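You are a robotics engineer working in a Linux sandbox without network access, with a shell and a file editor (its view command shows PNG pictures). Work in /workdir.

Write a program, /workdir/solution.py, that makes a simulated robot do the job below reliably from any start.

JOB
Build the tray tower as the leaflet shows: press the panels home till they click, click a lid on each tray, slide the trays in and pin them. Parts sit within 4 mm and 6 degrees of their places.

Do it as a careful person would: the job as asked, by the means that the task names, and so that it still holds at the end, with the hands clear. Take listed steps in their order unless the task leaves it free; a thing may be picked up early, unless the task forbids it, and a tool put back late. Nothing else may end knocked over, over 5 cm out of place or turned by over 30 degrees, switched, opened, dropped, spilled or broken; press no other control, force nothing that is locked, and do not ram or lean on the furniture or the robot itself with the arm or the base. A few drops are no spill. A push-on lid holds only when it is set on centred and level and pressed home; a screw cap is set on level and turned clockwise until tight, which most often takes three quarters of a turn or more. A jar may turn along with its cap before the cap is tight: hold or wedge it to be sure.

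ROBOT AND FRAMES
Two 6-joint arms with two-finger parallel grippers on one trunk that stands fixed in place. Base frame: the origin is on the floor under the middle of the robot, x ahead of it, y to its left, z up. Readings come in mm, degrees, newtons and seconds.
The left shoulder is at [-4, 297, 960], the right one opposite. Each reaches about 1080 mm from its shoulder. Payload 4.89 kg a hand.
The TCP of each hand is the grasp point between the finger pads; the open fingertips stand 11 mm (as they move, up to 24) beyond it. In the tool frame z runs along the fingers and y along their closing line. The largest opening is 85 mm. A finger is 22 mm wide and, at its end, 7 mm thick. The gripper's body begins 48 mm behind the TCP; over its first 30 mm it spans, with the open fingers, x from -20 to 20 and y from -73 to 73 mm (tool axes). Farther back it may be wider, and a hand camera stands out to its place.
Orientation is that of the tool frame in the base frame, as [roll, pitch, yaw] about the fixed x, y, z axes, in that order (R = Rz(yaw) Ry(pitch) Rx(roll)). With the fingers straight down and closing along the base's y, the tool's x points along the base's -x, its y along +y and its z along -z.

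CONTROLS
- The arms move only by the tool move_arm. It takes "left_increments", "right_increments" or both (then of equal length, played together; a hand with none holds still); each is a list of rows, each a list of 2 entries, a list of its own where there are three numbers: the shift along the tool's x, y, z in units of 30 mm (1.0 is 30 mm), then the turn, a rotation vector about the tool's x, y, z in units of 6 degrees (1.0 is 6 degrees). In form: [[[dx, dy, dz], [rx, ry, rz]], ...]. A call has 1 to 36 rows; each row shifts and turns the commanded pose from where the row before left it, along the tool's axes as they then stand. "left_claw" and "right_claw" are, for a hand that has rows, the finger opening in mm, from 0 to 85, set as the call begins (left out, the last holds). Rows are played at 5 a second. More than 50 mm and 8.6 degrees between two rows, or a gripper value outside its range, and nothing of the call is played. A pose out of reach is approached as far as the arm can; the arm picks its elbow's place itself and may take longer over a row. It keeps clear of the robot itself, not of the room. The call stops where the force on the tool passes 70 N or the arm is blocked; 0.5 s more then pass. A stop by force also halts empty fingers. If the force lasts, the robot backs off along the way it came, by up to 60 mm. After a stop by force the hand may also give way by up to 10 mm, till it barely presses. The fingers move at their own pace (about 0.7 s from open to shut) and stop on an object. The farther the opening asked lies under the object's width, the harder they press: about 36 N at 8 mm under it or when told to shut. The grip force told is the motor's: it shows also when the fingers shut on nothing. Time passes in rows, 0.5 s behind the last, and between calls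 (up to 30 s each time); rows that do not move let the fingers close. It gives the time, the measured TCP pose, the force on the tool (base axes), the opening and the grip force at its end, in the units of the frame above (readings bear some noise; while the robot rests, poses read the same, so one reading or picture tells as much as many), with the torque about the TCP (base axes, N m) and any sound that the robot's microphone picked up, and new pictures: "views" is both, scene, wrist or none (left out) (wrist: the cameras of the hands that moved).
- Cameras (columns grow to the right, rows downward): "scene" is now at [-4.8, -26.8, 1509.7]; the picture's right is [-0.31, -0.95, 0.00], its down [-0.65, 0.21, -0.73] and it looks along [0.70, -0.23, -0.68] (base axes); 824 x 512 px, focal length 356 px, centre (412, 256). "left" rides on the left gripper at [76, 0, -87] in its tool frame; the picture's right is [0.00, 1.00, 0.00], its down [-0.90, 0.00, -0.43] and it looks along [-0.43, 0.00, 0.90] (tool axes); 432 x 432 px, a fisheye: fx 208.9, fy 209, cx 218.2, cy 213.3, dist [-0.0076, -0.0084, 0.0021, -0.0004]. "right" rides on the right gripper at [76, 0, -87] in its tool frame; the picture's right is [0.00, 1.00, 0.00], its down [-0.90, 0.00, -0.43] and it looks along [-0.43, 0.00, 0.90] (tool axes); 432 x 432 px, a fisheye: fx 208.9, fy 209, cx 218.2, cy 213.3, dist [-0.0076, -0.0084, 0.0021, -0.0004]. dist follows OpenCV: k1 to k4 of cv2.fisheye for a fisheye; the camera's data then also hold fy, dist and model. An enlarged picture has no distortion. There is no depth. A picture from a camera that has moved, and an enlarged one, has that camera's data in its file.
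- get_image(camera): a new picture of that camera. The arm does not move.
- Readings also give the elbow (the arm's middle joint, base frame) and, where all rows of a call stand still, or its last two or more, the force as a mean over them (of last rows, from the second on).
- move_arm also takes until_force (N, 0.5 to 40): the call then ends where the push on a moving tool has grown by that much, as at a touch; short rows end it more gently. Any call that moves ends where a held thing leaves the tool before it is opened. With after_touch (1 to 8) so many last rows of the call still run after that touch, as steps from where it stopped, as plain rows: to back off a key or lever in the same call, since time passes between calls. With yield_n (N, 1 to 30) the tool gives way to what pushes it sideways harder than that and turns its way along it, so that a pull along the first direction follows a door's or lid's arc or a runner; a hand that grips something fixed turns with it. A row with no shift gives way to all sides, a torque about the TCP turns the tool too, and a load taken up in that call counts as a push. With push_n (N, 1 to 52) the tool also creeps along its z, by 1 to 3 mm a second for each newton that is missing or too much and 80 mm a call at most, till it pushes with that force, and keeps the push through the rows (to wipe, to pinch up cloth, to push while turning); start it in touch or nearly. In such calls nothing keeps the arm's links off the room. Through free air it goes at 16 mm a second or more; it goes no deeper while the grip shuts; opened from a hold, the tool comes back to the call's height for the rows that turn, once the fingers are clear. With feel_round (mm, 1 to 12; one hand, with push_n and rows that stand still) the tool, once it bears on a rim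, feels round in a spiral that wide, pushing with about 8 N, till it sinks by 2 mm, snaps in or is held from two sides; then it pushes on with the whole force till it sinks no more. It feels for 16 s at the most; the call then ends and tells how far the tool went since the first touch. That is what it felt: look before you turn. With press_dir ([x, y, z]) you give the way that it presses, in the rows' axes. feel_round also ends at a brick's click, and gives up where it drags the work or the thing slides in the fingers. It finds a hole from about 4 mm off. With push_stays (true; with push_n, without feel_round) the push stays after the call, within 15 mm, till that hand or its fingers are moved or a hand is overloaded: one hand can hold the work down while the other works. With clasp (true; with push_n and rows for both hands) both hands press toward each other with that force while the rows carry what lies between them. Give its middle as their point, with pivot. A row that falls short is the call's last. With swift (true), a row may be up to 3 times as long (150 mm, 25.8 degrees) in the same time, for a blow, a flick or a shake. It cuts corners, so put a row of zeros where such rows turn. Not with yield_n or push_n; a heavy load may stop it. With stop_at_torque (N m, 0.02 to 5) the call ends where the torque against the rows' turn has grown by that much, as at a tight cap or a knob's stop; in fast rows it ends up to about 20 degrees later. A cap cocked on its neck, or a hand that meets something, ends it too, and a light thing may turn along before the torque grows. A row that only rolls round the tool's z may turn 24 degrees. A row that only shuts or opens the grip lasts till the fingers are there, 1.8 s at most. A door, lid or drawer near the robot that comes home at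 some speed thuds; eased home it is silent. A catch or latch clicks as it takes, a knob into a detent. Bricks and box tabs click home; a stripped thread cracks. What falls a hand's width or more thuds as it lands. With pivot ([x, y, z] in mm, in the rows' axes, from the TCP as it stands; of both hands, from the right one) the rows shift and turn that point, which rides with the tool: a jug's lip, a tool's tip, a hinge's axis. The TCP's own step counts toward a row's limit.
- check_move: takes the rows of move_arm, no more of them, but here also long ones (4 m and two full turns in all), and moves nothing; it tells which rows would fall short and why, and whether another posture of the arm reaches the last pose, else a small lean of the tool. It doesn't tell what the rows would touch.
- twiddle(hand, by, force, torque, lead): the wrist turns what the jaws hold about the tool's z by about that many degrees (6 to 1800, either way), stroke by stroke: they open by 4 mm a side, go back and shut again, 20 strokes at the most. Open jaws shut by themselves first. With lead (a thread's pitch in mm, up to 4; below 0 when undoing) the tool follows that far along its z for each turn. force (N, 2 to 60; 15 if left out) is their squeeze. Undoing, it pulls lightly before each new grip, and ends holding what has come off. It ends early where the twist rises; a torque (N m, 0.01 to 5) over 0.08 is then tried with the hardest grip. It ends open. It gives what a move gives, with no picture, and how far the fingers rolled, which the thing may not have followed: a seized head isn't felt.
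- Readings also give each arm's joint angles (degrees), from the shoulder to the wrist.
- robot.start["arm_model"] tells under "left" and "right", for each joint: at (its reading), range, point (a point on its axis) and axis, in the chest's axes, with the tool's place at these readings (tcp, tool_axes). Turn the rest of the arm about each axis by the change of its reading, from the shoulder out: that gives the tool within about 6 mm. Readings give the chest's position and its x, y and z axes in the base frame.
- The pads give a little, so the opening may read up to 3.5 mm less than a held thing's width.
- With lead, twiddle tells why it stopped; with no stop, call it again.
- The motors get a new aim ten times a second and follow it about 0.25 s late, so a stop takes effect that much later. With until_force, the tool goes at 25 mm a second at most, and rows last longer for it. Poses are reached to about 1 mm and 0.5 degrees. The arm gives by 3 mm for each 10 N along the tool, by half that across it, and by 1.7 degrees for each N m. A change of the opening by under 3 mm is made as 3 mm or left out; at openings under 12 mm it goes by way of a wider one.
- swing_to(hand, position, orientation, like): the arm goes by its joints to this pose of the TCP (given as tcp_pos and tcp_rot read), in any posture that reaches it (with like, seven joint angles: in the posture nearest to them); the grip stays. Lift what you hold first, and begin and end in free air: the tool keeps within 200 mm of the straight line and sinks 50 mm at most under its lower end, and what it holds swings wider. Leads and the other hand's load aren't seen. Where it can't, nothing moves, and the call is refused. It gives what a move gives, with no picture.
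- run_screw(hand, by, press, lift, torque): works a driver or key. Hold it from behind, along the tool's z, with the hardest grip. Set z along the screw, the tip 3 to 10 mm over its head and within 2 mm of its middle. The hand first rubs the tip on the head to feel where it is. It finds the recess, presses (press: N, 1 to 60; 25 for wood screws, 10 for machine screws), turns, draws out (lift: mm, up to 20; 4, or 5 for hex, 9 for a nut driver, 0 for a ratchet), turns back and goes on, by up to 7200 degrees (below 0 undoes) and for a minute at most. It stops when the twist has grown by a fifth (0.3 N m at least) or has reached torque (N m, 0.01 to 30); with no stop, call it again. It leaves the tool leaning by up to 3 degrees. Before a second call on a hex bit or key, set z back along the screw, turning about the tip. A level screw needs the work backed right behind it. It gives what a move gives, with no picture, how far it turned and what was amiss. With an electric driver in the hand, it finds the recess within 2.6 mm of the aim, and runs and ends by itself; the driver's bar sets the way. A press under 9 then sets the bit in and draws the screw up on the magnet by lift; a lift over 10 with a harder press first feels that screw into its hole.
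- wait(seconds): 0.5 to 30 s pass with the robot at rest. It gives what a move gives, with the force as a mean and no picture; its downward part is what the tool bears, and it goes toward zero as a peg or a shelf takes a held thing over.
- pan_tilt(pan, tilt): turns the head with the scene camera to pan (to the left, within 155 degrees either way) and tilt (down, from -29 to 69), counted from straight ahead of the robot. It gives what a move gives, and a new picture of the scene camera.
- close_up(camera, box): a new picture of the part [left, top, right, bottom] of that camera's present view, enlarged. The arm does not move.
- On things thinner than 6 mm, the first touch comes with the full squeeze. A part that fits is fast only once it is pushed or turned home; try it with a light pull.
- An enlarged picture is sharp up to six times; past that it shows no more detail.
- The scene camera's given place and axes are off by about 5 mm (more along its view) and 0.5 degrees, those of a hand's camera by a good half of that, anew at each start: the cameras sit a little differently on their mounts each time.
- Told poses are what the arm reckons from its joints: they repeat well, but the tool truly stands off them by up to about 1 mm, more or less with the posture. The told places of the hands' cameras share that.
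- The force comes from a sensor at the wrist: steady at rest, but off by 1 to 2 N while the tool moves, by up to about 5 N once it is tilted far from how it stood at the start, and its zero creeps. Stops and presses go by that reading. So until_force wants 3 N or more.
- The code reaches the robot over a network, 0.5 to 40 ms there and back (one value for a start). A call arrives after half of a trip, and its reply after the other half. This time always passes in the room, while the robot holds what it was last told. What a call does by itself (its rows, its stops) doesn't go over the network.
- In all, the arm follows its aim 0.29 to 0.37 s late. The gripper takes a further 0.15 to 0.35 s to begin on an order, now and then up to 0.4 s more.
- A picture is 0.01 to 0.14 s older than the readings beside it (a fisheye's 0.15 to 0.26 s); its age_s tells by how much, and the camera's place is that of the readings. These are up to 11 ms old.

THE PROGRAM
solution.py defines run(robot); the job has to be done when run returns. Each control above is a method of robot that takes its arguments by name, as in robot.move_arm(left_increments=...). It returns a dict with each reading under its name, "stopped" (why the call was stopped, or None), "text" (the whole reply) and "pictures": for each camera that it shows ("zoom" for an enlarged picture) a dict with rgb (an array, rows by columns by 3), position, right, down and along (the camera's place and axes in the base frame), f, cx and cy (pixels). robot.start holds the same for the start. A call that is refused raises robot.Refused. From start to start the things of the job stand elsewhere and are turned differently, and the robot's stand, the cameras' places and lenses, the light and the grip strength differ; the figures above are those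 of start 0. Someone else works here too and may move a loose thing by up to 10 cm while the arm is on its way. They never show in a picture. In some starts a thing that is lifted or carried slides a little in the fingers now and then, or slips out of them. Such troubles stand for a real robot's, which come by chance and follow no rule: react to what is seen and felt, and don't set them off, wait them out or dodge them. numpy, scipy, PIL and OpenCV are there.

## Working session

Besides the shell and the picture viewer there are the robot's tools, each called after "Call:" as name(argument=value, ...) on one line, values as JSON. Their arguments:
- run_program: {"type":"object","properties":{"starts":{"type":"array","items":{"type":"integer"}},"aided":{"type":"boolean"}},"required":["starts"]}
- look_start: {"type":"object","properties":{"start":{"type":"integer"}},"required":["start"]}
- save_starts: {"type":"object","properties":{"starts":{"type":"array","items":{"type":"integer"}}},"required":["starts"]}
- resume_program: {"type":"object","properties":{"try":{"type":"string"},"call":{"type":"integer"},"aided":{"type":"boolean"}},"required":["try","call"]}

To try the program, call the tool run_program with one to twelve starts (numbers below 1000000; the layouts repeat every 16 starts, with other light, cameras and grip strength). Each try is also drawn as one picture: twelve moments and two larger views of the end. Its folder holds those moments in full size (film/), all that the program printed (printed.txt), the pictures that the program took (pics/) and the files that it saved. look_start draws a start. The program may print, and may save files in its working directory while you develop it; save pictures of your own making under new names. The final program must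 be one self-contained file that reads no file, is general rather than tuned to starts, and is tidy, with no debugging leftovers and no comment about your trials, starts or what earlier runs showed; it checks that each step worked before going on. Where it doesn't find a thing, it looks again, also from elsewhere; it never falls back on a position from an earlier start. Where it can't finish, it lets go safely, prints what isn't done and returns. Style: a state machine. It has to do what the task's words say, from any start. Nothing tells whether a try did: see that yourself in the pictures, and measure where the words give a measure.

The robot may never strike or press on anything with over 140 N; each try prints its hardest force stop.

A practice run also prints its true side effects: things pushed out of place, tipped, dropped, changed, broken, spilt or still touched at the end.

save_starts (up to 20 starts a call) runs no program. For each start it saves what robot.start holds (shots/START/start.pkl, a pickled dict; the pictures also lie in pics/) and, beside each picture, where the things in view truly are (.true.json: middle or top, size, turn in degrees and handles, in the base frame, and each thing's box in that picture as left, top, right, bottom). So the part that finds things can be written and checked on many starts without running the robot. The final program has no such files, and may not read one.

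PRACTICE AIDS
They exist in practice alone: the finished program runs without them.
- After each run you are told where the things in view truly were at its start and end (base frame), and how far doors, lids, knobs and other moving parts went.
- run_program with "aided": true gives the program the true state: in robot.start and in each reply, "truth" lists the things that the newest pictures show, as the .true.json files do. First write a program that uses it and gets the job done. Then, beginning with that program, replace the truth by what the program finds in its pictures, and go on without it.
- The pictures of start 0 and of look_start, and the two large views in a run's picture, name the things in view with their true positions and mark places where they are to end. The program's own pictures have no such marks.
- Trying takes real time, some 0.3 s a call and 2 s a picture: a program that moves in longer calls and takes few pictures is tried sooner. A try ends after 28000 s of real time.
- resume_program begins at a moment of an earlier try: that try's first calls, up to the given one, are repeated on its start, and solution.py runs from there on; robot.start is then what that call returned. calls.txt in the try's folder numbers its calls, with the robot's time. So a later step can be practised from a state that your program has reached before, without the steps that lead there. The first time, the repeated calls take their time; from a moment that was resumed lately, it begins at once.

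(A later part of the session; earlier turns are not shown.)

```bash
cd /workdir && cat src/c_vision.py src/e_survey.py
```

```text
# ---------------------------------------------------------------- pictures and edge fitting

class Picture:
    """One picture with its camera, and the boxes and balls of the robot that block its view."""

    def __init__(self, data, correction=EYE, boxes=(), balls=None):
        self.rgb = np.asarray(data["rgb"], np.float32)
        axes = np.array([data["right"], data["down"], data["along"]], float).T
        self.told = pose(Rotation.from_matrix(axes).as_matrix(), data["position"])
        self.frame = self.told @ correction
        self.focal = np.array([data["f"], data.get("fy", data["f"])])
        self.middle = np.array([data["cx"], data["cy"]]) - 0.5
        self.bend = data["dist"] if data.get("model") == "fisheye" else None
        self.boxes = list(boxes)
        self.balls = np.zeros((0, 4)) if balls is None else balls

    @property
    def eye(self):
        return self.frame[:3, 3]

    def project(self, points):
        local = (np.asarray(points, float) - self.eye) @ self.frame[:3, :3]
        if self.bend is None:
            return self.middle + self.focal * local[..., :2] / np.maximum(local[..., 2:], 1e-3)
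        off = np.maximum(np.hypot(local[..., 0], local[..., 1]), 1e-9)
        angle = np.arctan2(off, local[..., 2])
        angle = angle * (1 + sum(k * angle ** (2 * i + 2) for i, k in enumerate(self.bend)))
        return self.middle + self.focal * local[..., :2] * (angle / off)[..., None]

    def inside(self, pixels, border=2):
        size = np.array(self.rgb.shape[1::-1])
        within = np.all((pixels >= border) & (pixels <= size - 1 - border), axis=-1)
        if self.bend is not None:
            within &= np.linalg.norm(pixels - self.middle, axis=-1) < 1.1 * self.focal[0]
        return within

    def hidden(self, points, boxes=()):
        covered = Boxes(itertools.chain(self.boxes, boxes)).crossed(points, self.eye)
        ways = unit(points - self.eye)
        for ball in self.balls:
            to_ball = ball[:3] - self.eye
            along = ways @ to_ball
            covered |= (along > 0) & (to_ball @ to_ball - along ** 2 < ball[3] ** 2)
        return covered

    def sample(self, pixels):
        pixels = np.clip(pixels, -10, 5000).astype(np.float32)
        return cv2.remap(self.rgb, pixels[..., 0], pixels[..., 1], cv2.INTER_LINEAR, borderMode=cv2.BORDER_REPLICATE)

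    def scale(self, point):
        """Pixels per mm at a point."""
        across = unit(np.cross(point - self.eye, self.frame[:3, 1]))
        return np.linalg.norm(self.project(point + across) - self.project(point))


class Trace:
    """How strong an edge the picture shows across each visible edge point of a placed shape.

    joined are the boxes of the shapes that move with it; blockers are all others.
    """

    def __init__(self, shape, place, picture, joined, blockers, reach, frame):
        points = apply(place, shape.points)
        to_eye = unit(picture.eye - points)
        tangents, face_a, face_b = (ways @ place[:3, :3].T for ways in (shape.tangents, shape.face_a, shape.face_b))
        across = unit(np.cross(tangents, to_eye))
        bulge = shape.bulge[:, None]
        points = points + bulge * across
        face_a = np.where(bulge != 0, unit(bulge * across + to_eye), face_a)
        face_b = np.where(bulge != 0, unit(bulge * across - to_eye), face_b)
        sees_a, sees_b = dot(face_a, to_eye) > 0, dot(face_b, to_eye) > 0
        pixels = picture.project(points)
        across *= np.sign(dot(across, face_a + face_b))[:, None]
        own = Boxes(box.placed(place) for box in shape.boxes)
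        beside = points + 0.8 * across
        outline = (sees_a ^ sees_b) & ~own.crossed(beside - 300 * to_eye, beside + 300 * to_eye)
        keep = np.where(shape.outline_only, outline, sees_a | sees_b) & picture.inside(pixels, 4)
        keep &= ~own.crossed(points + 0.05 * across + 3 * to_eye, picture.eye)
        keep[keep] = ~picture.hidden((points + 0.5 * to_eye)[keep], joined + blockers)
        self.outline = outline[keep]
        self.silhouette = self.outline & ~Boxes(joined).crossed(beside[keep], (beside - 300 * to_eye)[keep])
        self.reach, self.count = reach, int(keep.sum())
        if not self.count:
            return
        points, pixels = points[keep], pixels[keep]
        along = unit(picture.project(points + tangents[keep]) - pixels)
        normal = along[:, ::-1] * (1, -1)
        normal *= -np.sign(dot(picture.project(points + across[keep]) - pixels, normal))[:, None]
        self.pixels, self.normal = pixels, normal
        self.slopes = np.stack([dot(picture.project(apply(frame @ from_twist(0.01 * step) @ inv(frame), points))
                                    - pixels, normal) / 0.01 for step in np.eye(6)], axis=1)
        steps = np.arange(-reach - 2, reach + 3)
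        line = pixels[:, None] + steps[None, :, None] * normal[:, None]
        colours = sum(picture.sample(line + side * along[:, None]) for side in (-1.5, -0.5, 0.5, 1.5)) / 4
        self.change = colours[:, 2:] - colours[:, :-2]
        level = cv2.blur(colours, (9, 1), borderType=cv2.BORDER_REPLICATE)[:, 1:-1]
        contrast = self.change / ((level + level.mean(axis=-1, keepdims=True)) / 2 + 10)
        tinted = (contrast @ shape.tints[keep].transpose(0, 2, 1)).max(axis=-1)
        self.strength = np.where(self.outline[:, None], np.maximum(tinted, 0), np.abs(contrast.mean(axis=-1)))

    def votes(self, twists, slack):
        """The mean edge strength that each of the small moves would meet."""
        strength = np.minimum(self.strength / 0.35, 1).astype(np.float32)
        strength = cv2.GaussianBlur(cv2.dilate(strength, np.ones((1, 2 * slack + 1))), (0, 1), 0.5 * slack + 0.5)
        rows = np.arange(self.count)[::max(1, self.count // 150)]
        offsets = np.rint(twists @ self.slopes[rows].T).astype(int) + self.reach + 1
        return strength[rows, np.clip(offsets, 0, strength.shape[1] - 1)].mean(axis=1)

    def offsets(self):
        """For each point, the pixels to its edge and how clear that edge is."""
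        inner = self.strength[:, 1:-1]
        peaks = (inner >= self.strength[:, :-2]) & (inner >= self.strength[:, 2:])
        steps = np.arange(-self.reach, self.reach + 1)
        best = np.argmax(inner * peaks / (1 + (steps / (0.7 * self.reach)) ** 2), axis=1)
        rows = np.arange(self.count)
        clear = inner[rows, best] * peaks[rows, best]
        near = self.change[rows[:, None], best[:, None] + np.arange(3)]
        before, middle, after = dot(near, unit(near[:, 1])[:, None]).T
        fine = np.clip(0.5 * (after - before) / np.maximum(2 * middle - before - after, 1e-3), -1, 1)
        return steps[best] + fine, np.clip((clear - 0.04) / 0.1, 0, 1)


class Fit:
    """Moves a shape, or several joined ones, until its edges lie on those in a picture.

    The moves are shifts along and turns about the axes of frame. play gives for each of the six how far it
    may be off; the whole play is searched first. quality is the share of the silhouette that is then found,
    agreement the share of all edges, and telling that of the edges which a shift along x or z would move.
    spread tells how exact each of the six values is.
    """

    def __init__(self, members, place, picture, play, blockers=(), frame=None, more_pictures=()):
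        self.members, self.place, self.blockers = members, place, list(blockers)
        self.pictures = [picture, *more_pictures]
        self.play = np.array(play, float)
        self.mount = EYE if frame is None else inv(place) @ frame
        self.grain = max(1.0, picture.scale(place[:3, 3]) / 2.5)   # pixels within which a shape is true
        self.quality, self.agreement, self.telling, self.count, self.silhouette = 0.0, 0.0, 0.0, 0, 0
        self.spread = np.full(6, np.inf)
        for share in (1, 0.25):
            if self.search(share * self.play) < 3 * self.grain:
                break
        self.refine()

    @property
    def match(self):
        return (self.quality + self.agreement) / 2

    def traces(self, reach):
        boxes = [[box.placed(self.place @ offset) for box in shape.boxes] for shape, offset in self.members]
        found = [Trace(shape, self.place @ offset, picture, sum(boxes[:i] + boxes[i + 1:], []), self.blockers,
                       reach, self.place @ self.mount)
                 for picture in self.pictures for i, (shape, offset) in enumerate(self.members)]
        return [trace for trace in found if trace.count]

    def move(self, twist):
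        self.place = self.place @ self.mount @ from_twist(twist) @ inv(self.mount)

    def search(self, play):
        """Takes the best of a grid of moves. Returns the grid's step in pixels."""
        traces = self.traces(1)
        if not traces:
            return 0.0
        sweep = np.percentile(np.abs(np.vstack([trace.slopes for trace in traces])), 90, axis=0) * play
        wide = np.argsort(-sweep)[:4]
        step = max(1.5, sweep[wide].max() / 10)
        ticks = [np.linspace(-1, 1, 2 * min(int(sweep[i] / step), 2 if i == wide[3] else 10) + 1) * play[i]
                 if i in wide and sweep[i] > step else [0.0] for i in range(6)]
        twists = np.stack(np.meshgrid(*ticks), axis=-1).reshape(-1, 6)
        traces = self.traces(int(min(120, 1.5 * sweep[wide].max() + 4)))
        votes = sum(trace.count * trace.votes(twists, int(step / 2)) for trace in traces)
        votes *= 1 - 0.03 * np.sum((twists / play) ** 2, axis=1)
        self.move(twists[np.argmax(votes)])
        return step

    def refine(self):
        start = self.place
        for reach in (5, 3, 2, 2):
            traces = self.traces(round(reach * self.grain))
            self.count = sum(trace.count for trace in traces)
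            if self.count < 8:
                return
            offsets, clear = np.hstack([trace.offsets() for trace in traces])
            offsets, slopes = offsets / self.grain, np.vstack([trace.slopes for trace in traces]) / self.grain
            moved = to_twist(inv(start @ self.mount) @ self.place @ self.mount)
            twist = np.zeros(6)
            for width in (1.0, 0.5, 0.3, 0.25, 0.25):
                weights = clear / (1 + ((offsets - slopes @ twist) / (width * reach)) ** 2) ** 2
                normal = slopes.T @ (slopes * weights[:, None]) + np.diag(self.play ** -2)
                twist = np.linalg.solve(normal, slopes.T @ (weights * offsets) - moved / self.play ** 2)
            self.move(twist)
        good = (np.abs(offsets - slopes @ twist) < 1.2) & (clear > 0.5)
        silhouette = np.hstack([trace.silhouette for trace in traces])
        self.silhouette = int(silhouette.sum())
        self.quality = good[silhouette].sum() / max(self.silhouette, 1)
        self.agreement = good.mean()
        weights = slopes[:, 0] ** 2 + slopes[:, 2] ** 2
        self.telling = good @ weights / weights.sum()
        self.spread = np.sqrt(np.diag(np.linalg.inv(normal)))


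# ---------------------------------------------------------------- finding things

COLOURS = {  # against the table, as logs: red over green, blue over green, brightness; the play in hue and in brightness
    "white": (-0.13, 0.13, 0.65, 0.14, 0.38), "wood": (-0.03, -0.08, 0.36, 0.08, 0.25),
    "grey": (-0.16, 0.18, -0.05, 0.11, 0.55), "black": (-0.10, 0.11, -1.10, 0.30, 0.55),
    "steel": (-0.13, 0.13, 0.10, 0.14, 0.70), "teal": (-0.88, 0.13, -0.50, 0.45, 1.00),
    "purple": (0.30, 0.80, -0.20, 0.38, 0.80), "green": (-1.03, -0.42, -0.40, 0.38, 0.80),
    "yellow": (0.06, -1.20, 0.00, 0.70, 0.80), "red": (1.18, 0.24, -0.60, 0.60, 0.80),
    "blue": (-0.58, 0.87, -0.30, 0.45, 0.80), "brown": (0.00, 0.00, -0.10, 0.09, 0.35),
}


def levelled(place):
    return flat(place[0, 3], place[1, 3], TABLE_HEIGHT, heading(place))


def grounded(place, eye):
    """The pose moved along the line of sight until it stands on the table."""
    way = place[:3, 3] - eye
    return levelled(shift(*(way * (TABLE_HEIGHT - place[2, 3]) / way[2])) @ place)


class Plan:
    """A picture redrawn as a level plane seen from above: rows run along the frame's x, columns along its y."""

    def __init__(self, picture, frame, xs, ys, step, blockers=()):
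        self.frame, self.step = frame @ shift(xs[0], ys[0]), step
        grid = np.stack(np.meshgrid(np.arange(0, xs[1] - xs[0], step), np.arange(0, ys[1] - ys[0], step), [0.0],
                                    indexing="ij"), axis=-1)[:, :, 0]
        self.picture, self.points = picture, apply(self.frame, grid)
        pixels = picture.project(self.points)
        self.logs = np.log(picture.sample(pixels) + 10)
        self.seen = picture.inside(pixels) & ~self.behind(blockers)

    def behind(self, blockers):
        """Where the robot or one of the boxes hides the plane."""
        rows, columns, _ = self.points.shape
        return self.picture.hidden(self.points[::3, ::3], blockers).repeat(3, 0).repeat(3, 1)[:rows, :columns]

    def place(self, row, column, yaw):
        return self.frame @ flat(row * self.step, column * self.step, 0, yaw)


def find_table(pictures, facing):
    """The table's frame: origin at its front corner by the wall, x to the back, y to the left."""
    step = 5.0
    depth, width = (int(size / step) for size in TABLE_SIZE)
    plans = [Plan(picture, flat(0, 0, TABLE_HEIGHT, facing), (-400, 1900), (-1150, 1150), step) for picture in pictures]
    middle = (plans[0].seen.shape[1] / 2, plans[0].seen.shape[0] / 2)

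    def attempt(yaw):
        warp = cv2.getRotationMatrix2D(middle, -yaw, 1)
        sides = []
        for axis, length in ((0, width), (1, depth)):
            clear = 0
            for plan in plans:
                logs = cv2.warpAffine(plan.logs, warp, plan.seen.shape[::-1])
                seen = cv2.warpAffine(plan.seen.astype(np.float32), warp, plan.seen.shape[::-1]) > 0.99
                change = np.roll(logs, -1, axis) - np.roll(logs, 1, axis)
                change = np.clip(change, -0.25, 0.25) * (np.roll(seen, -1, axis) & np.roll(seen, 1, axis))[..., None]
                mean = cv2.blur(change, (length, 1) if axis == 0 else (1, length), anchor=(0, 0), borderType=cv2.BORDER_CONSTANT)
                clear = clear + np.stack([mean.mean(axis=-1), 2 * (mean[..., 2] - mean[..., 0])])
            sides.append(np.sqrt(np.abs(clear)) * np.sign(clear))
        across, along = sides
        score = (across[0, :-depth, :-width] + np.abs(across[0, depth:, :-width]) / 2
                 - along[0, :-depth, :-width] + along[1, :-depth, width:])
        row, column = np.unravel_index(np.argmax(score), score.shape)
        x, y = cv2.invertAffineTransform(warp) @ (column, row, 1)
        return score[row, column], yaw, plans[0].place(y, x, yaw)

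    _, rough, _ = max((attempt(yaw) for yaw in np.arange(-44, 45, 2.0)), key=lambda found: found[0])
    score, _, frame = max((attempt(rough + yaw) for yaw in np.arange(-1, 1.1, 0.5)), key=lambda found: found[0])
    return frame, score


class Finder:
    """Looks all over the table in one picture: first for a part's colours, then for its edges."""

    def __init__(self, picture, table, blockers, step=4.0, size=TABLE_SIZE):
        self.picture, self.table, self.blockers, self.step, self.size = picture, table, blockers, step, size
        self.plans = {}
        plan = self.plan(0)
        front = slice(0, len(plan.seen) * 3 // 5)
        bare = plan.logs[front][plan.seen[front]]
        self.ground = np.median(bare, axis=0) if len(bare) else np.zeros(3)

    def plan(self, height):
        if height not in self.plans:
            self.plans[height] = Plan(self.picture, self.table @ shift(z=height), (0, self.size[0]),
                                      (0, self.size[1]), self.step, self.blockers)
        return self.plans[height]

    def likeness(self, colour, height):
        """How much each spot at a height looks like the colour, and whether it is in view."""
        plan = self.plan(height)
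        red, green, blue = np.moveaxis(plan.logs - self.ground, -1, 0)
        reddish, bluish, bright, hue_play, bright_play = COLOURS[colour]
        off = (((red - green - reddish) ** 2 + (blue - green - bluish) ** 2) / hue_play ** 2
               + ((red + green + blue) / 3 - bright) ** 2 / bright_play ** 2)
        return np.dstack([plan.seen / (1 + off ** 3), plan.seen]).astype(np.float32)

    def signs(self, colour):
        """From -1 to 1: how much each spot speaks for the colour. The pin's colours show against what is round them."""
        plan, likeness = self.plan(0), self.likeness(colour, 0)[..., 0]
        if colour in ("steel", "black"):
            channel, span = (2, 18) if colour == "steel" else (0, 46)
            levels = (45 * plan.logs[..., channel]).astype(np.uint8)
            darker = cv2.medianBlur(levels, int(span / self.step) | 1).astype(np.float32) - levels
            likeness = np.abs(darker) / 10 if colour == "steel" else cv2.blur(darker, (5, 5)) * likeness / 24
        return (2 * np.clip(likeness, 0, 1) - 1) * plan.seen

    def sections(self, members):
        """Level cuts through the coloured boxes, as masks round the origin, by colour and height."""
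        cuts = []
        for shape, offset in members:
            for box, colour in shape.coloured:
                corners = box.placed(offset).wire(1000)
                low, high = corners.min(axis=0), corners.max(axis=0)
                if np.prod(high[:2] - low[:2]) > 100 and min(box.half) > 0.9:
                    shares = (0.5,) if high[2] - low[2] < 60 else (0.3, 0.8)
                    cuts += [(4 * round((low[2] + share * (high[2] - low[2])) / 4), colour, low[:2], high[:2])
                             for share in shares]
        half = int(max(np.linalg.norm(np.maximum(-low, high)) for _, _, low, high in cuts) / self.step) + 6
        ticks = self.step * np.arange(-half, half + 1)
        masks = {}
        for height, colour, low, high in sorted(cuts, key=lambda cut: cut[0]):
            rows, columns = (np.clip(np.minimum(ticks - low[i], high[i] - ticks) / self.step + 0.5, 0, 1) for i in (0, 1))
            mask = np.outer(rows, columns).astype(np.float32)
            for key in masks:
                if key[0] != colour:
                    masks[key] *= 1 - mask
            masks[colour, height] = np.maximum(masks.get((colour, height), 0), mask)
        return masks

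    def guesses(self, members, count, swing):
        """The poses at which the colours fit best, each with its score."""
        masks = self.sections(members)
        areas = {key: mask.sum() for key, mask in masks.items()}
        main = max(areas, key=areas.get)
        whole = np.maximum.reduce(list(masks.values()))
        ring = cv2.dilate(whole, np.ones((9, 9))) - cv2.dilate(whole, np.ones((5, 5)))
        weights = {key: np.sqrt(area) for key, area in areas.items() if area > 3}
        terms = [(self.likeness(*key), masks[key], weight / sum(weights.values())) for key, weight in weights.items()]
        terms.append((self.likeness(*main), ring, -0.7))
        yaws = np.arange(-swing, swing, 10 if len(whole) < 80 else 5)
        scores = np.zeros((len(yaws),) + self.plan(0).seen.shape, np.float32)
        for score, yaw in zip(scores, yaws):
            warp = cv2.getRotationMatrix2D(((len(whole) - 1) / 2,) * 2, float(yaw), 1)
            for likeness, mask, weight in terms:
                sums = cv2.filter2D(likeness, -1, cv2.warpAffine(mask / mask.sum(), warp, mask.shape),
                                    borderType=cv2.BORDER_CONSTANT)
                score += weight * sums[..., 0] / np.maximum(sums[..., 1], 0.7)
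        for _ in range(count):
            index, row, column = np.unravel_index(np.argmax(scores), scores.shape)
            yield scores[index, row, column], self.plan(0).place(row, column, yaws[index])
            scores[np.abs(wrap(yaws - yaws[index])) < 35, max(row - 7, 0):row + 8, max(column - 7, 0):column + 9] = -1

    def find(self, members, last=None, count=4, swing=180):
        """The pose at which the shapes stand on the table, or None. last is where they stood before."""
        length = np.ptp(members[0][0].wire, axis=0)
        tries = [(score, place, (14, max(14, length[1] / 10), 4, 0.3, 0.3, 9))
                 for score, place in self.guesses(members, count, swing) if score > 0.3]
        if last is not None and len(members) > 2:
            tries += [(0.3, shift(x, y) @ levelled(last) @ turn("z", yaw), (26, 26, 3, 0.3, 0.3, 14))
                      for x, y, yaw in itertools.product(range(-90, 91, 45), range(-90, 91, 45), (0, 25, -25))]
        best, best_mark = None, 0.0
        for score, place, play in tries:
            if Boxes(self.blockers).clearance(place[None, None, :3, 3])[0] < 10:
                continue
            fit = Fit(members, place, self.picture, play, self.blockers)
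            mark = 2 * fit.match + score
            if fit.match > 0.65 and fit.silhouette > 30 and mark > best_mark:
                best, best_mark = grounded(fit.place, self.picture.eye), mark
        return best


def skin(members, count):
    """Spots all over the coloured faces of joined shapes: places, normals times area, and colours."""
    faces = [(box.placed(offset), colour, axis, side) for shape, offset in members for box, colour in shape.coloured
             for axis in range(3) for side in (1, -1)]
    areas = np.cumsum([4 * np.prod(box.half) / box.half[axis] for box, _, axis, _ in faces])
    solids = Boxes(box.placed(offset) for shape, offset in members for box in shape.boxes)
    spots = []
    for number in np.arange(count) + 0.5:
        box, colour, axis, side = faces[np.searchsorted(areas, areas[-1] * number / count)]
        local = 2 * (number * np.array([0.819, 0.671, 0.550]) % 1) - 1
        local[axis] = side
        place, normal = apply(box.frame, local * box.half), side * box.frame[:3, axis]
        if solids.clearance((place + normal)[None, None])[0] > 0:
            spots.append((place, normal * areas[-1] / count, colour))
    return [np.array(column) for column in zip(*spots)]


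class Swarm:
    """Finds a fallen part, in whatever attitude: many poses vie to cover the most of its colours in all pictures.

    Where other things stand, its colours prove little; behind tall ones their lack proves nothing, nor do posters.
    """

    STEP = 2.0
    AREA = TABLE_SIZE

    def __init__(self, members, pictures, table, others, posters):
        self.table, self.chance = table, np.random.default_rng(0)
        self.spots, self.normals, colours = skin(members, 160)
        palette, self.colours = np.unique(colours, return_inverse=True)
        tall = [box for box in others if box.wire(1000)[:, 2].max() > TABLE_HEIGHT + 40]
        self.views = []
        for picture in pictures:
            finder = Finder(picture, table, posters, self.STEP, self.AREA)
            plan = finder.plan(0)
            signs = np.clip([finder.signs(colour) for colour in palette], plan.behind(tall) - 1.0, 1 - 0.7 * plan.behind(others))
            self.views.append((apply(inv(table), picture.eye), np.pad(signs, ((0, 0), (1, 1), (1, 1)))))

    def signs(self, view, points, colours):
        """From -1 to 1: how much the picture speaks for these colours at the points, given in the table's frame."""
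        eye, signs = view
        ways = points - eye
        cells = (eye[:2] - ways[..., :2] * eye[2] / np.minimum(ways[..., 2:], -1)) / self.STEP + 1.5
        cells = np.clip(cells, 0, np.array(signs.shape[1:]) - 1).astype(int)
        return np.where(points[..., 2] < -3, -1.0, signs[colours, cells[..., 0], cells[..., 1]])

    def scores(self, turns, places):
        axes = turns.as_matrix().transpose(0, 2, 1)
        points, normals = self.spots @ axes + places[:, None], self.normals @ axes
        total = 0
        for view in self.views:
            to_eye = view[0] - points
            sizes = np.maximum(dot(normals, to_eye), 0) / dot(to_eye, to_eye) ** 1.5
            cover = dot(sizes, self.signs(view, points, self.colours))
            total += np.sign(cover) * np.sqrt(np.abs(cover))
        return total

    def seeds(self, count):
        """Random poses, each of which puts one spot of the part where all pictures show that spot's colour."""
        points = self.chance.uniform(0, self.AREA + (110,), (600000, 3))
        spots = self.chance.integers(len(self.spots), size=len(points))
        support = sum(self.signs(view, points, self.colours[spots]) for view in self.views)
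        best = np.argsort(-support)[:count // 5].repeat(5)
        turns = Rotation.from_quat(self.chance.normal(size=(len(best), 4)))
        return turns, points[best] - turns.apply(self.spots[spots[best]])

    def poses(self, count):
        """The best poses, in the room's frame."""
        turns, places = self.seeds(10000)
        scores = self.scores(turns, places)
        for size, spread in zip(np.geomspace(2000, 40, 24).astype(int), np.geomspace(20, 2, 24)):
            best = np.argsort(-scores)[:size]
            turns, places, scores = turns[best], places[best], scores[best]
            for _ in range(min(2000 // size, 10) + 1):
                pivots = self.spots[self.chance.integers(len(self.spots), size=size)]
                steps = self.chance.normal(size=(size, 6)) * self.chance.uniform(0, spread, (size, 1))
                new_turns = Rotation.from_rotvec(steps[:, 3:], degrees=True) * turns
                new_places = places + steps[:, :3] + turns.apply(pivots) - new_turns.apply(pivots)
                new_scores = self.scores(new_turns, new_places)
                better = (new_scores > scores)[:, None]
                turns = Rotation.from_quat(np.where(better, new_turns.as_quat(), turns.as_quat()))
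                places, scores = np.where(better, new_places, places), np.maximum(scores, new_scores)
        found = []
        for i in np.argsort(-scores):
            place = self.table @ pose(turns[i].as_matrix(), places[i])
            spots = apply(place, self.spots)
            if all(cdist(spots, apply(other, self.spots)).min(axis=1).max() > 15 for other in found):
                found.append(place)
        return found[:count]


class PinSwarm(Swarm):
    """The pin is too thin to be hit upon by chance, and may roll to the next table."""

    AREA = (TABLE_SIZE[0], TABLE_SIZE[1] + 100)

    def seeds(self, count):
        """Poses in all directions round the spots that look the most like its head."""
        points = self.chance.uniform(0, self.AREA + (PIN_LENGTH,), (1500000, 3))
        support = sum(self.signs(view, points, self.colours[np.argmax(self.spots[:, 2])]) for view in self.views)
        points = points[np.argsort(-support)[:3000]]
        heads = []
        while len(points) and len(heads) < 8:
            near = np.linalg.norm(points - points[0], axis=1) < 20
            heads.append(points[near][:20].mean(axis=0))
            points = points[~near]
        heads = np.repeat(heads, count // 2, axis=0)
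        turns = Rotation.from_quat(self.chance.normal(size=(len(heads), 4)))
        return turns, heads - turns.apply((0, 0, PIN_LENGTH - PIN_HEAD / 2))
```

```bash
cd /workdir && cat src/d_arm.py src/f_motion.py
```

```text
# ---------------------------------------------------------------- the shape of the robot

HANDS = ("left", "right")
CAMERA_TILT = 25.5
CAMERA = shift(76.4, 0, -86.4) @ turn("y", -CAMERA_TILT) @ turn("z", 90)
OPEN = 85.0


def fingertip(gap):
    """How far the fingertips stand beyond the TCP at this opening."""
    return 11 + 0.95 * (np.sqrt(57.15 ** 2 - (gap / 2 - 5) ** 2) - 43.1)


def gripper_boxes(gap):
    """The gripper in the tool frame; the first two boxes are the finger pads."""
    tip, half = fingertip(gap), gap / 2
    pads, rest = [], []
    for side in (1, -1):
        pads.append(Box((-11, 11), (side * half, side * (half + 7.5)), (tip - 38, tip)))
        rest.append(Box((-8, 8), (side * (half + 7), side * (half + 14)), (tip - 41, tip - 6)))
        rest.append(Box((-14, 14), (side * (half + 2), side * (half + 33)), (tip - 56, tip - 40)))
        for near, far in (((half + 8, tip - 47), (13, -80)), ((half + 26, tip - 50), (half / 3 + 50, tip - 101))):
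            dy, dz = side * (far[0] - near[0]), far[1] - near[1]
            link = shift(0, side * near[0], near[1]) @ turn("x", np.degrees(np.arctan2(dz, dy)))
            rest.append(Box((-19, 19), (-5, np.hypot(dy, dz) + 5), (-7, 7), link))
    rest += [Box((-8, 8), (-27, 27), (-70, -48)), Box((-15, 15), (-27, 27), (-70, -54)),
             Box((-18, 18), (-41, 41), (-100, -66)),
             Box((-37, 37), (-26, 26), (-150, -99)), Box((-26, 26), (-37, 37), (-150, -99)),
             Box((-56, -32), (-17, 17), (-127, -83))]
    camera = Box((-14, 14), (-13, 13), (-29, -1), CAMERA)
    return pads + rest + [camera]


def ball_chain(start, end, radius, count):
    share = np.linspace(0, 1, count)[:, None]
    centres = start[..., None, :] * (1 - share) + end[..., None, :] * share
    return np.concatenate([centres, np.full(centres.shape[:-1] + (1,), float(radius))], axis=-1)


class Arm:
    """Closed-form kinematics of one arm in its elbow-up posture. The left arm is worked out in a mirror."""

    def __init__(self, model, chest):
        points, axes = np.array(model["point"]), np.array(model["axis"])
        self.mirror = np.array([1, -np.sign(points[0, 1]), 1])
        self.foot = (points[0] + chest) * self.mirror
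        across = axes[1]
        level = points - np.outer(points @ across, across)
        self.upper = np.linalg.norm(level[3] - level[1])
        self.fore = np.linalg.norm(level[4] - level[3])
        self.offsets = np.abs((points[[1, 4, 5]] - points[0]) @ across)
        self.wrist = abs((points[6] - points[5]) @ axes[5])
        self.hand = abs((np.array(model["tcp"]) - points[5]) @ axes[6])
        self.limits = np.array(model["range"])[[0, 1, 3, 4, 5, 6]]

    def solve(self, tools):
        """For tool poses: the joint angles, the reach to spare, and balls (x, y, z, radius) that fill the links."""
        x_axis, z_axis, tcp = (tools[..., :3, i] * self.mirror for i in (0, 2, 3))
        centre = tcp - self.hand * z_axis
        span = centre - self.foot
        flat_span = np.maximum(np.hypot(span[..., 0], span[..., 1]), self.offsets[2] + 1)
        pan = np.arctan2(span[..., 1], span[..., 0]) - np.arcsin(self.offsets[2] / flat_span)
        ahead = np.stack([np.cos(pan), np.sin(pan), 0 * pan], axis=-1)
        inward = np.cross(UP, ahead)
        link = unit(np.cross(z_axis, inward))
        wrist = centre - self.wrist * link - self.offsets[2] * inward
        out, up = dot(wrist - self.foot, ahead), (wrist - self.foot)[..., 2]
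        length = np.hypot(out, up)
        bend = np.arccos(np.clip((length ** 2 - self.upper ** 2 - self.fore ** 2) / (2 * self.upper * self.fore), -1, 1))
        lift = np.arctan2(out, up) - np.arctan2(self.fore * np.sin(bend), self.upper + self.fore * np.cos(bend))
        pitch = lift + bend + np.arctan2(link[..., 2], dot(link, ahead))
        swing = np.arccos(np.clip(dot(z_axis, inward), -1, 1))
        roll = np.arctan2(dot(np.cross(-link, x_axis), z_axis), dot(-link, x_axis))
        joints = np.degrees(np.stack([pan, lift, bend, pitch, swing, roll], axis=-1))
        elbow = self.foot + self.upper * (np.sin(lift)[..., None] * ahead + np.cos(lift)[..., None] * UP)
        shoulder_in, fore_in, wrist_in = (offset * inward for offset in self.offsets)
        balls = np.concatenate([
            ball_chain(self.foot + shoulder_in, elbow + shoulder_in, 58, 8),
            ball_chain(elbow + 25 * inward, elbow + 145 * inward, 62, 3),
            ball_chain(elbow + fore_in, wrist + fore_in, 43, 10),
            ball_chain(wrist - 13 * inward, wrist + wrist_in, 45, 5),
            ball_chain(wrist + wrist_in - 15 * link, centre, 44, 4),
            ball_chain(centre - 20 * z_axis, centre + 80 * z_axis, 43, 5)], axis=-2)
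        balls[..., :3] *= self.mirror
        return joints, self.upper + self.fore - length, balls


# ---------------------------------------------------------------- what is where, and moving among it

class Setback(Exception):
    """A step did not go as planned."""


class NoWay(Setback):
    """A hand has no clear way to a pose; it has not moved."""


class Thing:
    """A part. It stands by itself, or rides on its parent: another part or a hand."""

    def __init__(self, name, kind=None):
        self.name, self.kind = name, kind or name
        self.parent, self.offset, self.children = None, None, []
        self.doubt = 0.0     # how far its place may be off
        self.last = None     # where it was before it went missing
        self.losses = 0      # how often it has gone missing since it was last picked up
        self.fallen = False  # it lies or leans anyhow, or was picked up so
        self.fitted = False  # it has been checked in its final seat

    @property
    def shape(self):
        return (FALLEN_SHAPES if self.fallen else SHAPES)[self.kind]

    @property
    def place(self):
        return self.offset if self.parent is None else self.parent.place @ self.offset

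    @property
    def root(self):
        return self.parent.root if isinstance(self.parent, Thing) else self

    @property
    def known(self):
        return self.root.offset is not None

    def put(self, offset, parent=None):
        if isinstance(self.parent, Thing):
            self.parent.children.remove(self)
        self.parent, self.offset = parent, None if offset is None else squared(offset)
        if isinstance(parent, Thing):
            parent.children.append(self)

    @property
    def middle(self):
        return apply(self.place, self.shape.middle)

    def go_missing(self):
        self.last, self.losses = self.place, self.losses + 1
        self.put(None)

    @contextmanager
    def imagined(self, offset, parent=None):
        before = self.offset, self.parent
        self.put(offset, parent)
        try:
            yield
        finally:
            self.put(*before)

    def family(self):
        return [self] + [thing for child in self.children for thing in child.family()]

    def members(self):
        """The shapes of this part and of all that rides on it, with their poses in its frame."""
        return [(self.shape, EYE)] + [(shape, child.offset @ offset)
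                                      for child in self.children for shape, offset in child.members()]

    def wire(self):
        return np.vstack([apply(offset, shape.wire) for shape, offset in self.members()])

    def boxes(self, grow=0.0):
        return placed_boxes(self.shape, self.place.tobytes(), grow)


@lru_cache(maxsize=500)
def placed_boxes(shape, place, grow):
    return [box.placed(np.frombuffer(place).reshape(4, 4), grow) for box in shape.boxes]


class Room:
    """The table with the wall at its right edge, and the things on it."""

    def __init__(self, things):
        self.table = Thing("table")
        self.things = things
        self.bumps = []   # tool poses at which a travelling hand met something

    def standing(self):
        """The things that stand on the table by themselves."""
        return [thing for thing in self.things if thing.parent is None and thing.known]

    def missing(self):
        return [thing for thing in self.things if thing.parent is None and not thing.known]

    def fallen(self):
        """The things that lie or lean anyhow, the uppermost first."""
        return sorted((thing for thing in self.standing() if thing.fallen), key=lambda thing: -thing.middle[2])

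    def boxes(self, without=(), grow=0.0):
        return [box for thing in self.things if thing.known and thing not in without for box in thing.boxes(grow)]

    def keep_out(self):
        """The next table and the back of this one; all of it, as long as something tall has not been found."""
        depth, width = TABLE_SIZE
        zones = [Box((0, depth), (width + 15, 2 * width), (-20, 150)), Box((depth - 40, depth), (0, 2 * width), (0, 900))]
        missing = {thing.kind for thing in self.missing()}
        if missing & {"rack", "block", "base"} or (missing & set(HOLDERS) and not self.fallen()):
            zones.append(Box((0, depth), (0, width), (-20, 185)))
        if "leaflet" in missing:
            zones.append(Box((430, depth), (150, width), (0, 280)))
        return [zone.placed(self.table.place) for zone in zones]

    def margins(self, hand, tools, gap, load=None, ignore=(), beside=(), zones=True):
        """For each tool pose, the room to spare before the arm, the hand or its load meets a limit.

        load is a thing with its pose in the tool frame. Things in ignore count for nothing; those in beside
        are worked on: the load may touch them, the pads may graze them, and the rest of the hand may come close.
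        """
        tools = np.asarray(tools)
        joints, spare, balls = hand.arm.solve(tools)
        low, high = hand.arm.limits.T
        centres, radii = balls[..., :3], balls[0, :, 3]
        to_table = inv(self.table.place)
        on_table = apply(to_table, centres)
        margins = [3 * np.minimum(joints - low - 4, high - joints - 4).min(axis=1), spare - 7,
                   3 * (62 - np.abs(joints[:, 4] - 90)),
                   (on_table[..., 1] - radii - 7 - self.table.doubt).min(axis=1),
                   (on_table[..., 2] - radii - 12).min(axis=1),
                   (np.hypot(centres[..., 0], centres[..., 1]) - radii - 130).min(axis=1)]
        if np.min(margins) < -25:
            return np.min(margins, axis=0)

        points, slack = gripper_points(round(gap))
        touching = slack < 2
        pads = np.flatnonzero(touching)
        if load:
            wire = apply(load[1], load[0].wire())
            points, slack = np.vstack([points, wire]), np.r_[slack, np.full(len(wire), 1.5)]
            touching = np.r_[touching, np.ones(len(wire), bool)]
            ignore = list(ignore) + load[0].family()
        points = points @ tools[:, :3, :3].transpose(0, 2, 1) + tools[:, None, :3, 3]
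        on_table = apply(to_table, points)
        wall = on_table[..., 1] - self.table.doubt
        margins += [np.where(touching, 4 * wall, wall - 8).min(axis=1),
                    np.where(touching, 10 * on_table[..., 2] + 35, 4 * (on_table[..., 2] - slack)).min(axis=1)]

        other = hand.other.resting_balls()
        margins += [[ball_gap(some, other, radii) - 30 for some in centres],
                    [min(ball_gap(some[::7], other) - 30, ball_gap(some[::7], own[:24]) - 12)
                     for some, own in zip(points, balls)]]

        things = [thing for thing in self.things if thing.known and thing not in ignore]
        worked_on = Boxes(box for thing in things if thing in beside for box in thing.boxes())
        rest = Boxes([box for thing in things if thing not in beside for box in thing.boxes(thing.root.doubt)]
                     + (self.keep_out() if zones else []))
        margins += [rest.clearance(centres, radii + 12), worked_on.clearance(centres, radii + 12),
                    rest.clearance(points, slack), 4 * worked_on.clearance(points[:, ~touching], slack[~touching], 8),
                    15 * worked_on.clearance(points[:, pads], 0, 1) + 15]
        return np.min(margins, axis=0)

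    def margin(self, *args, **options):
        return self.margins(*args, **options).min()

    def route(self, hand, start, goal, gap, load):
        """Tool poses from start to goal, clear of everything; None if there is no way."""
        ends = [self.margin(hand, [end], gap, load) for end in (start, goal)]
        if ends[1] < -3:
            return None

        def attempt(stops):
            path = [start]
            for stop in stops:
                leg = glide(hand.arm, path[-1], stop)
                if leg is None:
                    return None
                path += leg
            places = np.array(path)[:, :3, 3]
            if any(np.linalg.norm(place - bump[:3, 3]) < min(40, np.linalg.norm(place - places[0]))
                   for bump in self.bumps for place in places):
                return None
            needed = np.minimum(12, np.min([end - 1.5 + 0.1 * np.linalg.norm(places - tool[:3, 3], axis=1)
                                            for end, tool in zip(ends, (start, goal))], axis=0))
            for some in (slice(2, None, 5), slice(None)):
                if len(path[some]) and np.any(self.margins(hand, path[some], gap, load) < needed[some]):
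                    return None
            return path

        def raised(tool, height, back=0.0):
            toward = unit((hand.foot - tool[:3, 3]) * (1, 1, 0))
            return shift(*(back * toward + (0, 0, max(height - tool[2, 3], 0)))) @ tool

        def ways():
            yield [goal]
            top = max(start[2, 3], goal[2, 3])
            for back, rise in itertools.product((0, 50), (0, 25, 50, 80, 120, 170, 230)):
                yield [raised(start, top + rise, back), raised(goal, top + rise, back), goal]
            chance = np.random.default_rng(0)
            for _ in range(150):
                height = top + chance.uniform(0, 220)
                middle = (start[:3, 3] + goal[:3, 3]) / 2 + chance.uniform(-160, 160, 3)
                via = shift(middle[0], middle[1], height) @ pointing(chance.uniform(-180, 180), chance.uniform(-15, 15))
                yield [raised(start, chance.uniform(start[2, 3], height), chance.choice((0, 40))), via,
                       raised(goal, chance.uniform(goal[2, 3], height), chance.choice((0, 40))), goal]

        return next(filter(None, map(attempt, ways())), None)


def ball_gap(points, balls, radii=0.0):
    """The least distance between balls round the points and other balls (x, y, z, radius)."""
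    return ((cdist(points, balls[:, :3]) - balls[:, 3]).min(axis=1) - radii).min()


@lru_cache(maxsize=None)
def gripper_points(gap):
    """Points on the gripper, and the distance that each is to keep from things."""
    wires = [box.wire(8 if i < 2 else 16) for i, box in enumerate(gripper_boxes(gap))]
    return np.vstack(wires), np.hstack([np.full(len(wire), 1.5 if i < 2 else 4.0) for i, wire in enumerate(wires)])


def line(start, goal, step):
    """Evenly spaced poses on the straight way, without the start."""
    spin = Rotation.from_matrix(start[:3, :3].T @ goal[:3, :3]).as_rotvec(degrees=True)
    way = goal[:3, 3] - start[:3, 3]
    count = int(max(1, np.ceil(max(np.linalg.norm(way) / step, np.linalg.norm(spin) / min(step, 7)))))
    return [shift(*(way * share)) @ start @ from_twist(np.r_[0, 0, 0, spin * share])
            for share in np.arange(1, count + 1) / count]


def glide(arm, start, goal):
    """Poses on the straight way that ease in and out, rolling the way round that the wrist allows."""
    axis = np.cross(start[:3, 2], goal[:3, 2])
    swing = unit(axis) * np.degrees(np.arctan2(np.linalg.norm(axis), start[:3, 2] @ goal[:3, 2]))
    roll = heading(inv(from_twist(np.r_[0, 0, 0, swing]) @ start) @ goal)
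    way = goal[:3, 3] - start[:3, 3]
    if max(np.linalg.norm(way), abs(roll), np.linalg.norm(swing)) < 0.01:
        return []
    for total in (roll, roll - np.copysign(360, roll)):
        count = 1 + int(1.4 * max(np.linalg.norm(way) / 44, np.hypot(total, np.linalg.norm(swing)) / 8)) + 1
        time = np.arange(1, count + 1) / count
        path = [pose(from_twist(np.r_[0, 0, 0, swing * share])[:3, :3] @ start[:3, :3], start[:3, 3] + way * share)
                @ turn("z", total * share) for share in time - 0.45 * np.sin(2 * np.pi * time) / (2 * np.pi)]
        if np.abs(np.diff(arm.solve(np.array([start] + path))[0][:, 5])).max() < 90:
            return path
    return None


class Hand:
    """One arm with its gripper and camera."""

    def __init__(self, name, link, room):
        self.name, self.link, self.room = name, link, room
        start = link.robot.start
        self.arm = Arm(start["arm_model"][name], np.array(start["chest position"]))
        self.foot = self.arm.foot * self.arm.mirror
        self.lens = Picture(start["pictures"][name])
        self.correction = EYE
        self.calibrated = False
        self.aim = self.place
        self.rest, self.rest_balls = None, None
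        self.other = None
        self.load = None
        self.pinch = None   # the point, in the tool frame, about which the load can swing

    @property
    def place(self):
        reading = self.link.reading
        return pose(Rotation.from_euler("xyz", reading[self.name + "_tcp_rot"], degrees=True).as_matrix(),
                    reading[self.name + "_tcp_pos"])

    @property
    def gap(self):
        return float(np.clip(self.link.reading[self.name + "_finger_gap"], 0, OPEN))

    @property
    def force(self):
        return np.array(self.link.reading[self.name + "_ft_force"])

    def carrying(self):
        return self.load and (self.load, self.load.offset)

    def balls(self, tool):
        body = [np.r_[apply(tool, centre), radius] for centre, radius in
                (((0, 0, -10), 62), ((0, 0, -70), 78), ((80, 0, -100), 30))]
        return np.vstack([self.arm.solve(tool)[2], body])

    def resting_balls(self):
        """The room that this arm takes up while the other one works."""
        return self.balls(self.place) if self.rest is None else self.rest_balls

    def rests_at(self, tool):
        self.rest, self.rest_balls = tool, self.balls(tool)

    def play(self, path, gap=None, still=1, free=True, **options):
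        """Runs through the poses. Returns why the robot stopped, or None. free: the tool touches nothing."""
        path = list(path)
        path += [path[-1] if path else self.aim] * still
        if gap is not None:
            options[self.name + "_claw"] = float(np.clip(gap, 0, OPEN))
        stopped = None
        while path and not stopped:
            rows = []
            for tool in path[:36]:
                twist = to_twist(inv(self.aim) @ tool)
                rows.append([(twist[:3] / 30).tolist(), (twist[3:] / 6).tolist()])
                self.aim = tool
            path = path[36:]
            stopped = self.link.call("move_arm", **{self.name + "_increments": rows}, **options)["stopped"]
        distance, angle = difference(self.aim, self.place)
        if stopped or "push_n" in options or (free and (distance > 3 or angle > 1.2)):
            self.aim = self.place
        elif free:
            self.aim = self.aim @ from_twist(0.25 * to_twist(inv(self.aim) @ self.place))
        return stopped

    def slide_by(self, way, step=5.0, **options):
        """Shifts the tool in a straight line, maybe in touch with something."""
        return self.play(line(self.aim, shift(*way) @ self.aim, step), free=False, **options)

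    def settle(self, goal, point):
        """Creeps up on the goal until the point, given in the tool frame, is where it belongs."""
        self.play(line(self.aim, goal, 5))
        for _ in range(4):
            miss = apply(goal, point) - apply(self.place, point)
            if np.linalg.norm(miss * (1, 1, 0.5)) < 0.3:
                return
            self.play([shift(*(0.8 * miss)) @ self.aim], free=False)

    def travel(self, goal, gap=None):
        """Goes to the goal round everything that is known."""
        if gap is not None and gap < self.gap - 10:
            self.play([], gap)
        for _ in range(2):
            path = self.room.route(self, self.aim, goal, self.gap if gap is None else max(gap, self.gap), self.carrying())
            if path is None:
                raise NoWay(f"the {self.name} hand finds no clear way")
            stopped = self.play(path[1:], gap)
            if stopped:
                if "left the tool" not in stopped:
                    self.room.bumps.append(self.place)
                raise Setback(f"the {self.name} hand was stopped on its way: {stopped}")
            distance, angle = difference(goal, self.place)
            if distance < 3 and angle < 1.5:
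                return
        raise Setback(f"the {self.name} hand does not get to its goal")

    def rise(self, height):
        """Goes straight up until the hand and its load are this high over the table, if the arm reaches."""
        lowest = min([self.aim[2, 3] - 25] + ([apply(self.load.place, self.load.wire())[:, 2].min()] if self.load else []))
        if lowest < TABLE_HEIGHT + height:
            path = line(self.aim, shift(z=TABLE_HEIGHT + height - lowest) @ self.aim, 15)
            margins = [self.room.margin(self, [tool], self.gap, ignore=self.room.things, zones=False) for tool in path]
            self.play(tool for tool, margin in itertools.takewhile(lambda pair: pair[1] > min(0, margins[0] - 2),
                                                                   zip(path, margins)))

    def face(self, point, views, bearing=None, above=15.0):
        """Goes to the first of the views of the point that it can reach: (yaw, pitch, distance) of the camera.

        The yaw counts from the bearing, or else from the line between the shoulder and the point. The point comes
        to lie the given angle above the picture's middle, away from the fingers.
        """
        if bearing is None:
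            bearing = np.degrees(np.arctan2(point[1] - self.foot[1], point[0] - self.foot[0]))
        for yaw, pitch, distance in views:
            tool = pointing(bearing + yaw, pitch + above - CAMERA_TILT)
            sight = tool @ CAMERA @ turn("x", above)
            tool = shift(*(point - distance * sight[:3, 2] - sight[:3, 3])) @ tool
            if self.room.margin(self, [tool], self.gap, self.carrying()) > 10:
                with suppress(NoWay):
                    self.travel(tool)
                    return True
        return False

    def picture(self, points=None):
        """The whole picture of this hand's camera, or an enlarged one of the points."""
        self.lens.frame = self.place @ CAMERA @ self.correction
        boxes = [box.placed(self.place, 1.5) for box in gripper_boxes(self.gap)[:-1]]
        return Picture(self.link.picture(self.name, self.lens, points), self.correction, boxes,
                       self.other.resting_balls())


class Link:
    """The calls to the robot, with its latest readings and the clicks that it has heard."""

    def __init__(self, robot):
        self.robot = robot
        self.reading = dict(robot.start)
        self.clicks = 0

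    def call(self, control, **arguments):
        try:
            reply = getattr(self.robot, control)(**arguments)
        except self.robot.Refused as refusal:
            raise Setback(f"{control} was refused: {refusal}") from refusal
        self.reading.update(reply)
        self.clicks += sum(text.count("snap") + text.count("click")
                           for text in reply["text"].splitlines() if text.startswith("heard"))
        return reply

    def picture(self, camera, view, points):
        if points is None:
            return self.call("get_image", camera=camera)["pictures"][camera]
        pixels = view.project(points)
        size = np.array(view.rgb.shape[1::-1])
        reach = size if view.bend is None else 0.85 * view.focal
        low = np.maximum(np.maximum(pixels.min(axis=0) - 5, view.middle - reach), 0)
        high = np.minimum(np.minimum(pixels.max(axis=0) + 5, view.middle + reach), size - 1)
        if np.any(high - low < 12):
            raise Setback(f"the {camera} camera does not face what it is to look at")
        return self.call("close_up", camera=camera, box=np.r_[low, high].astype(int).tolist())["pictures"]["zoom"]
```

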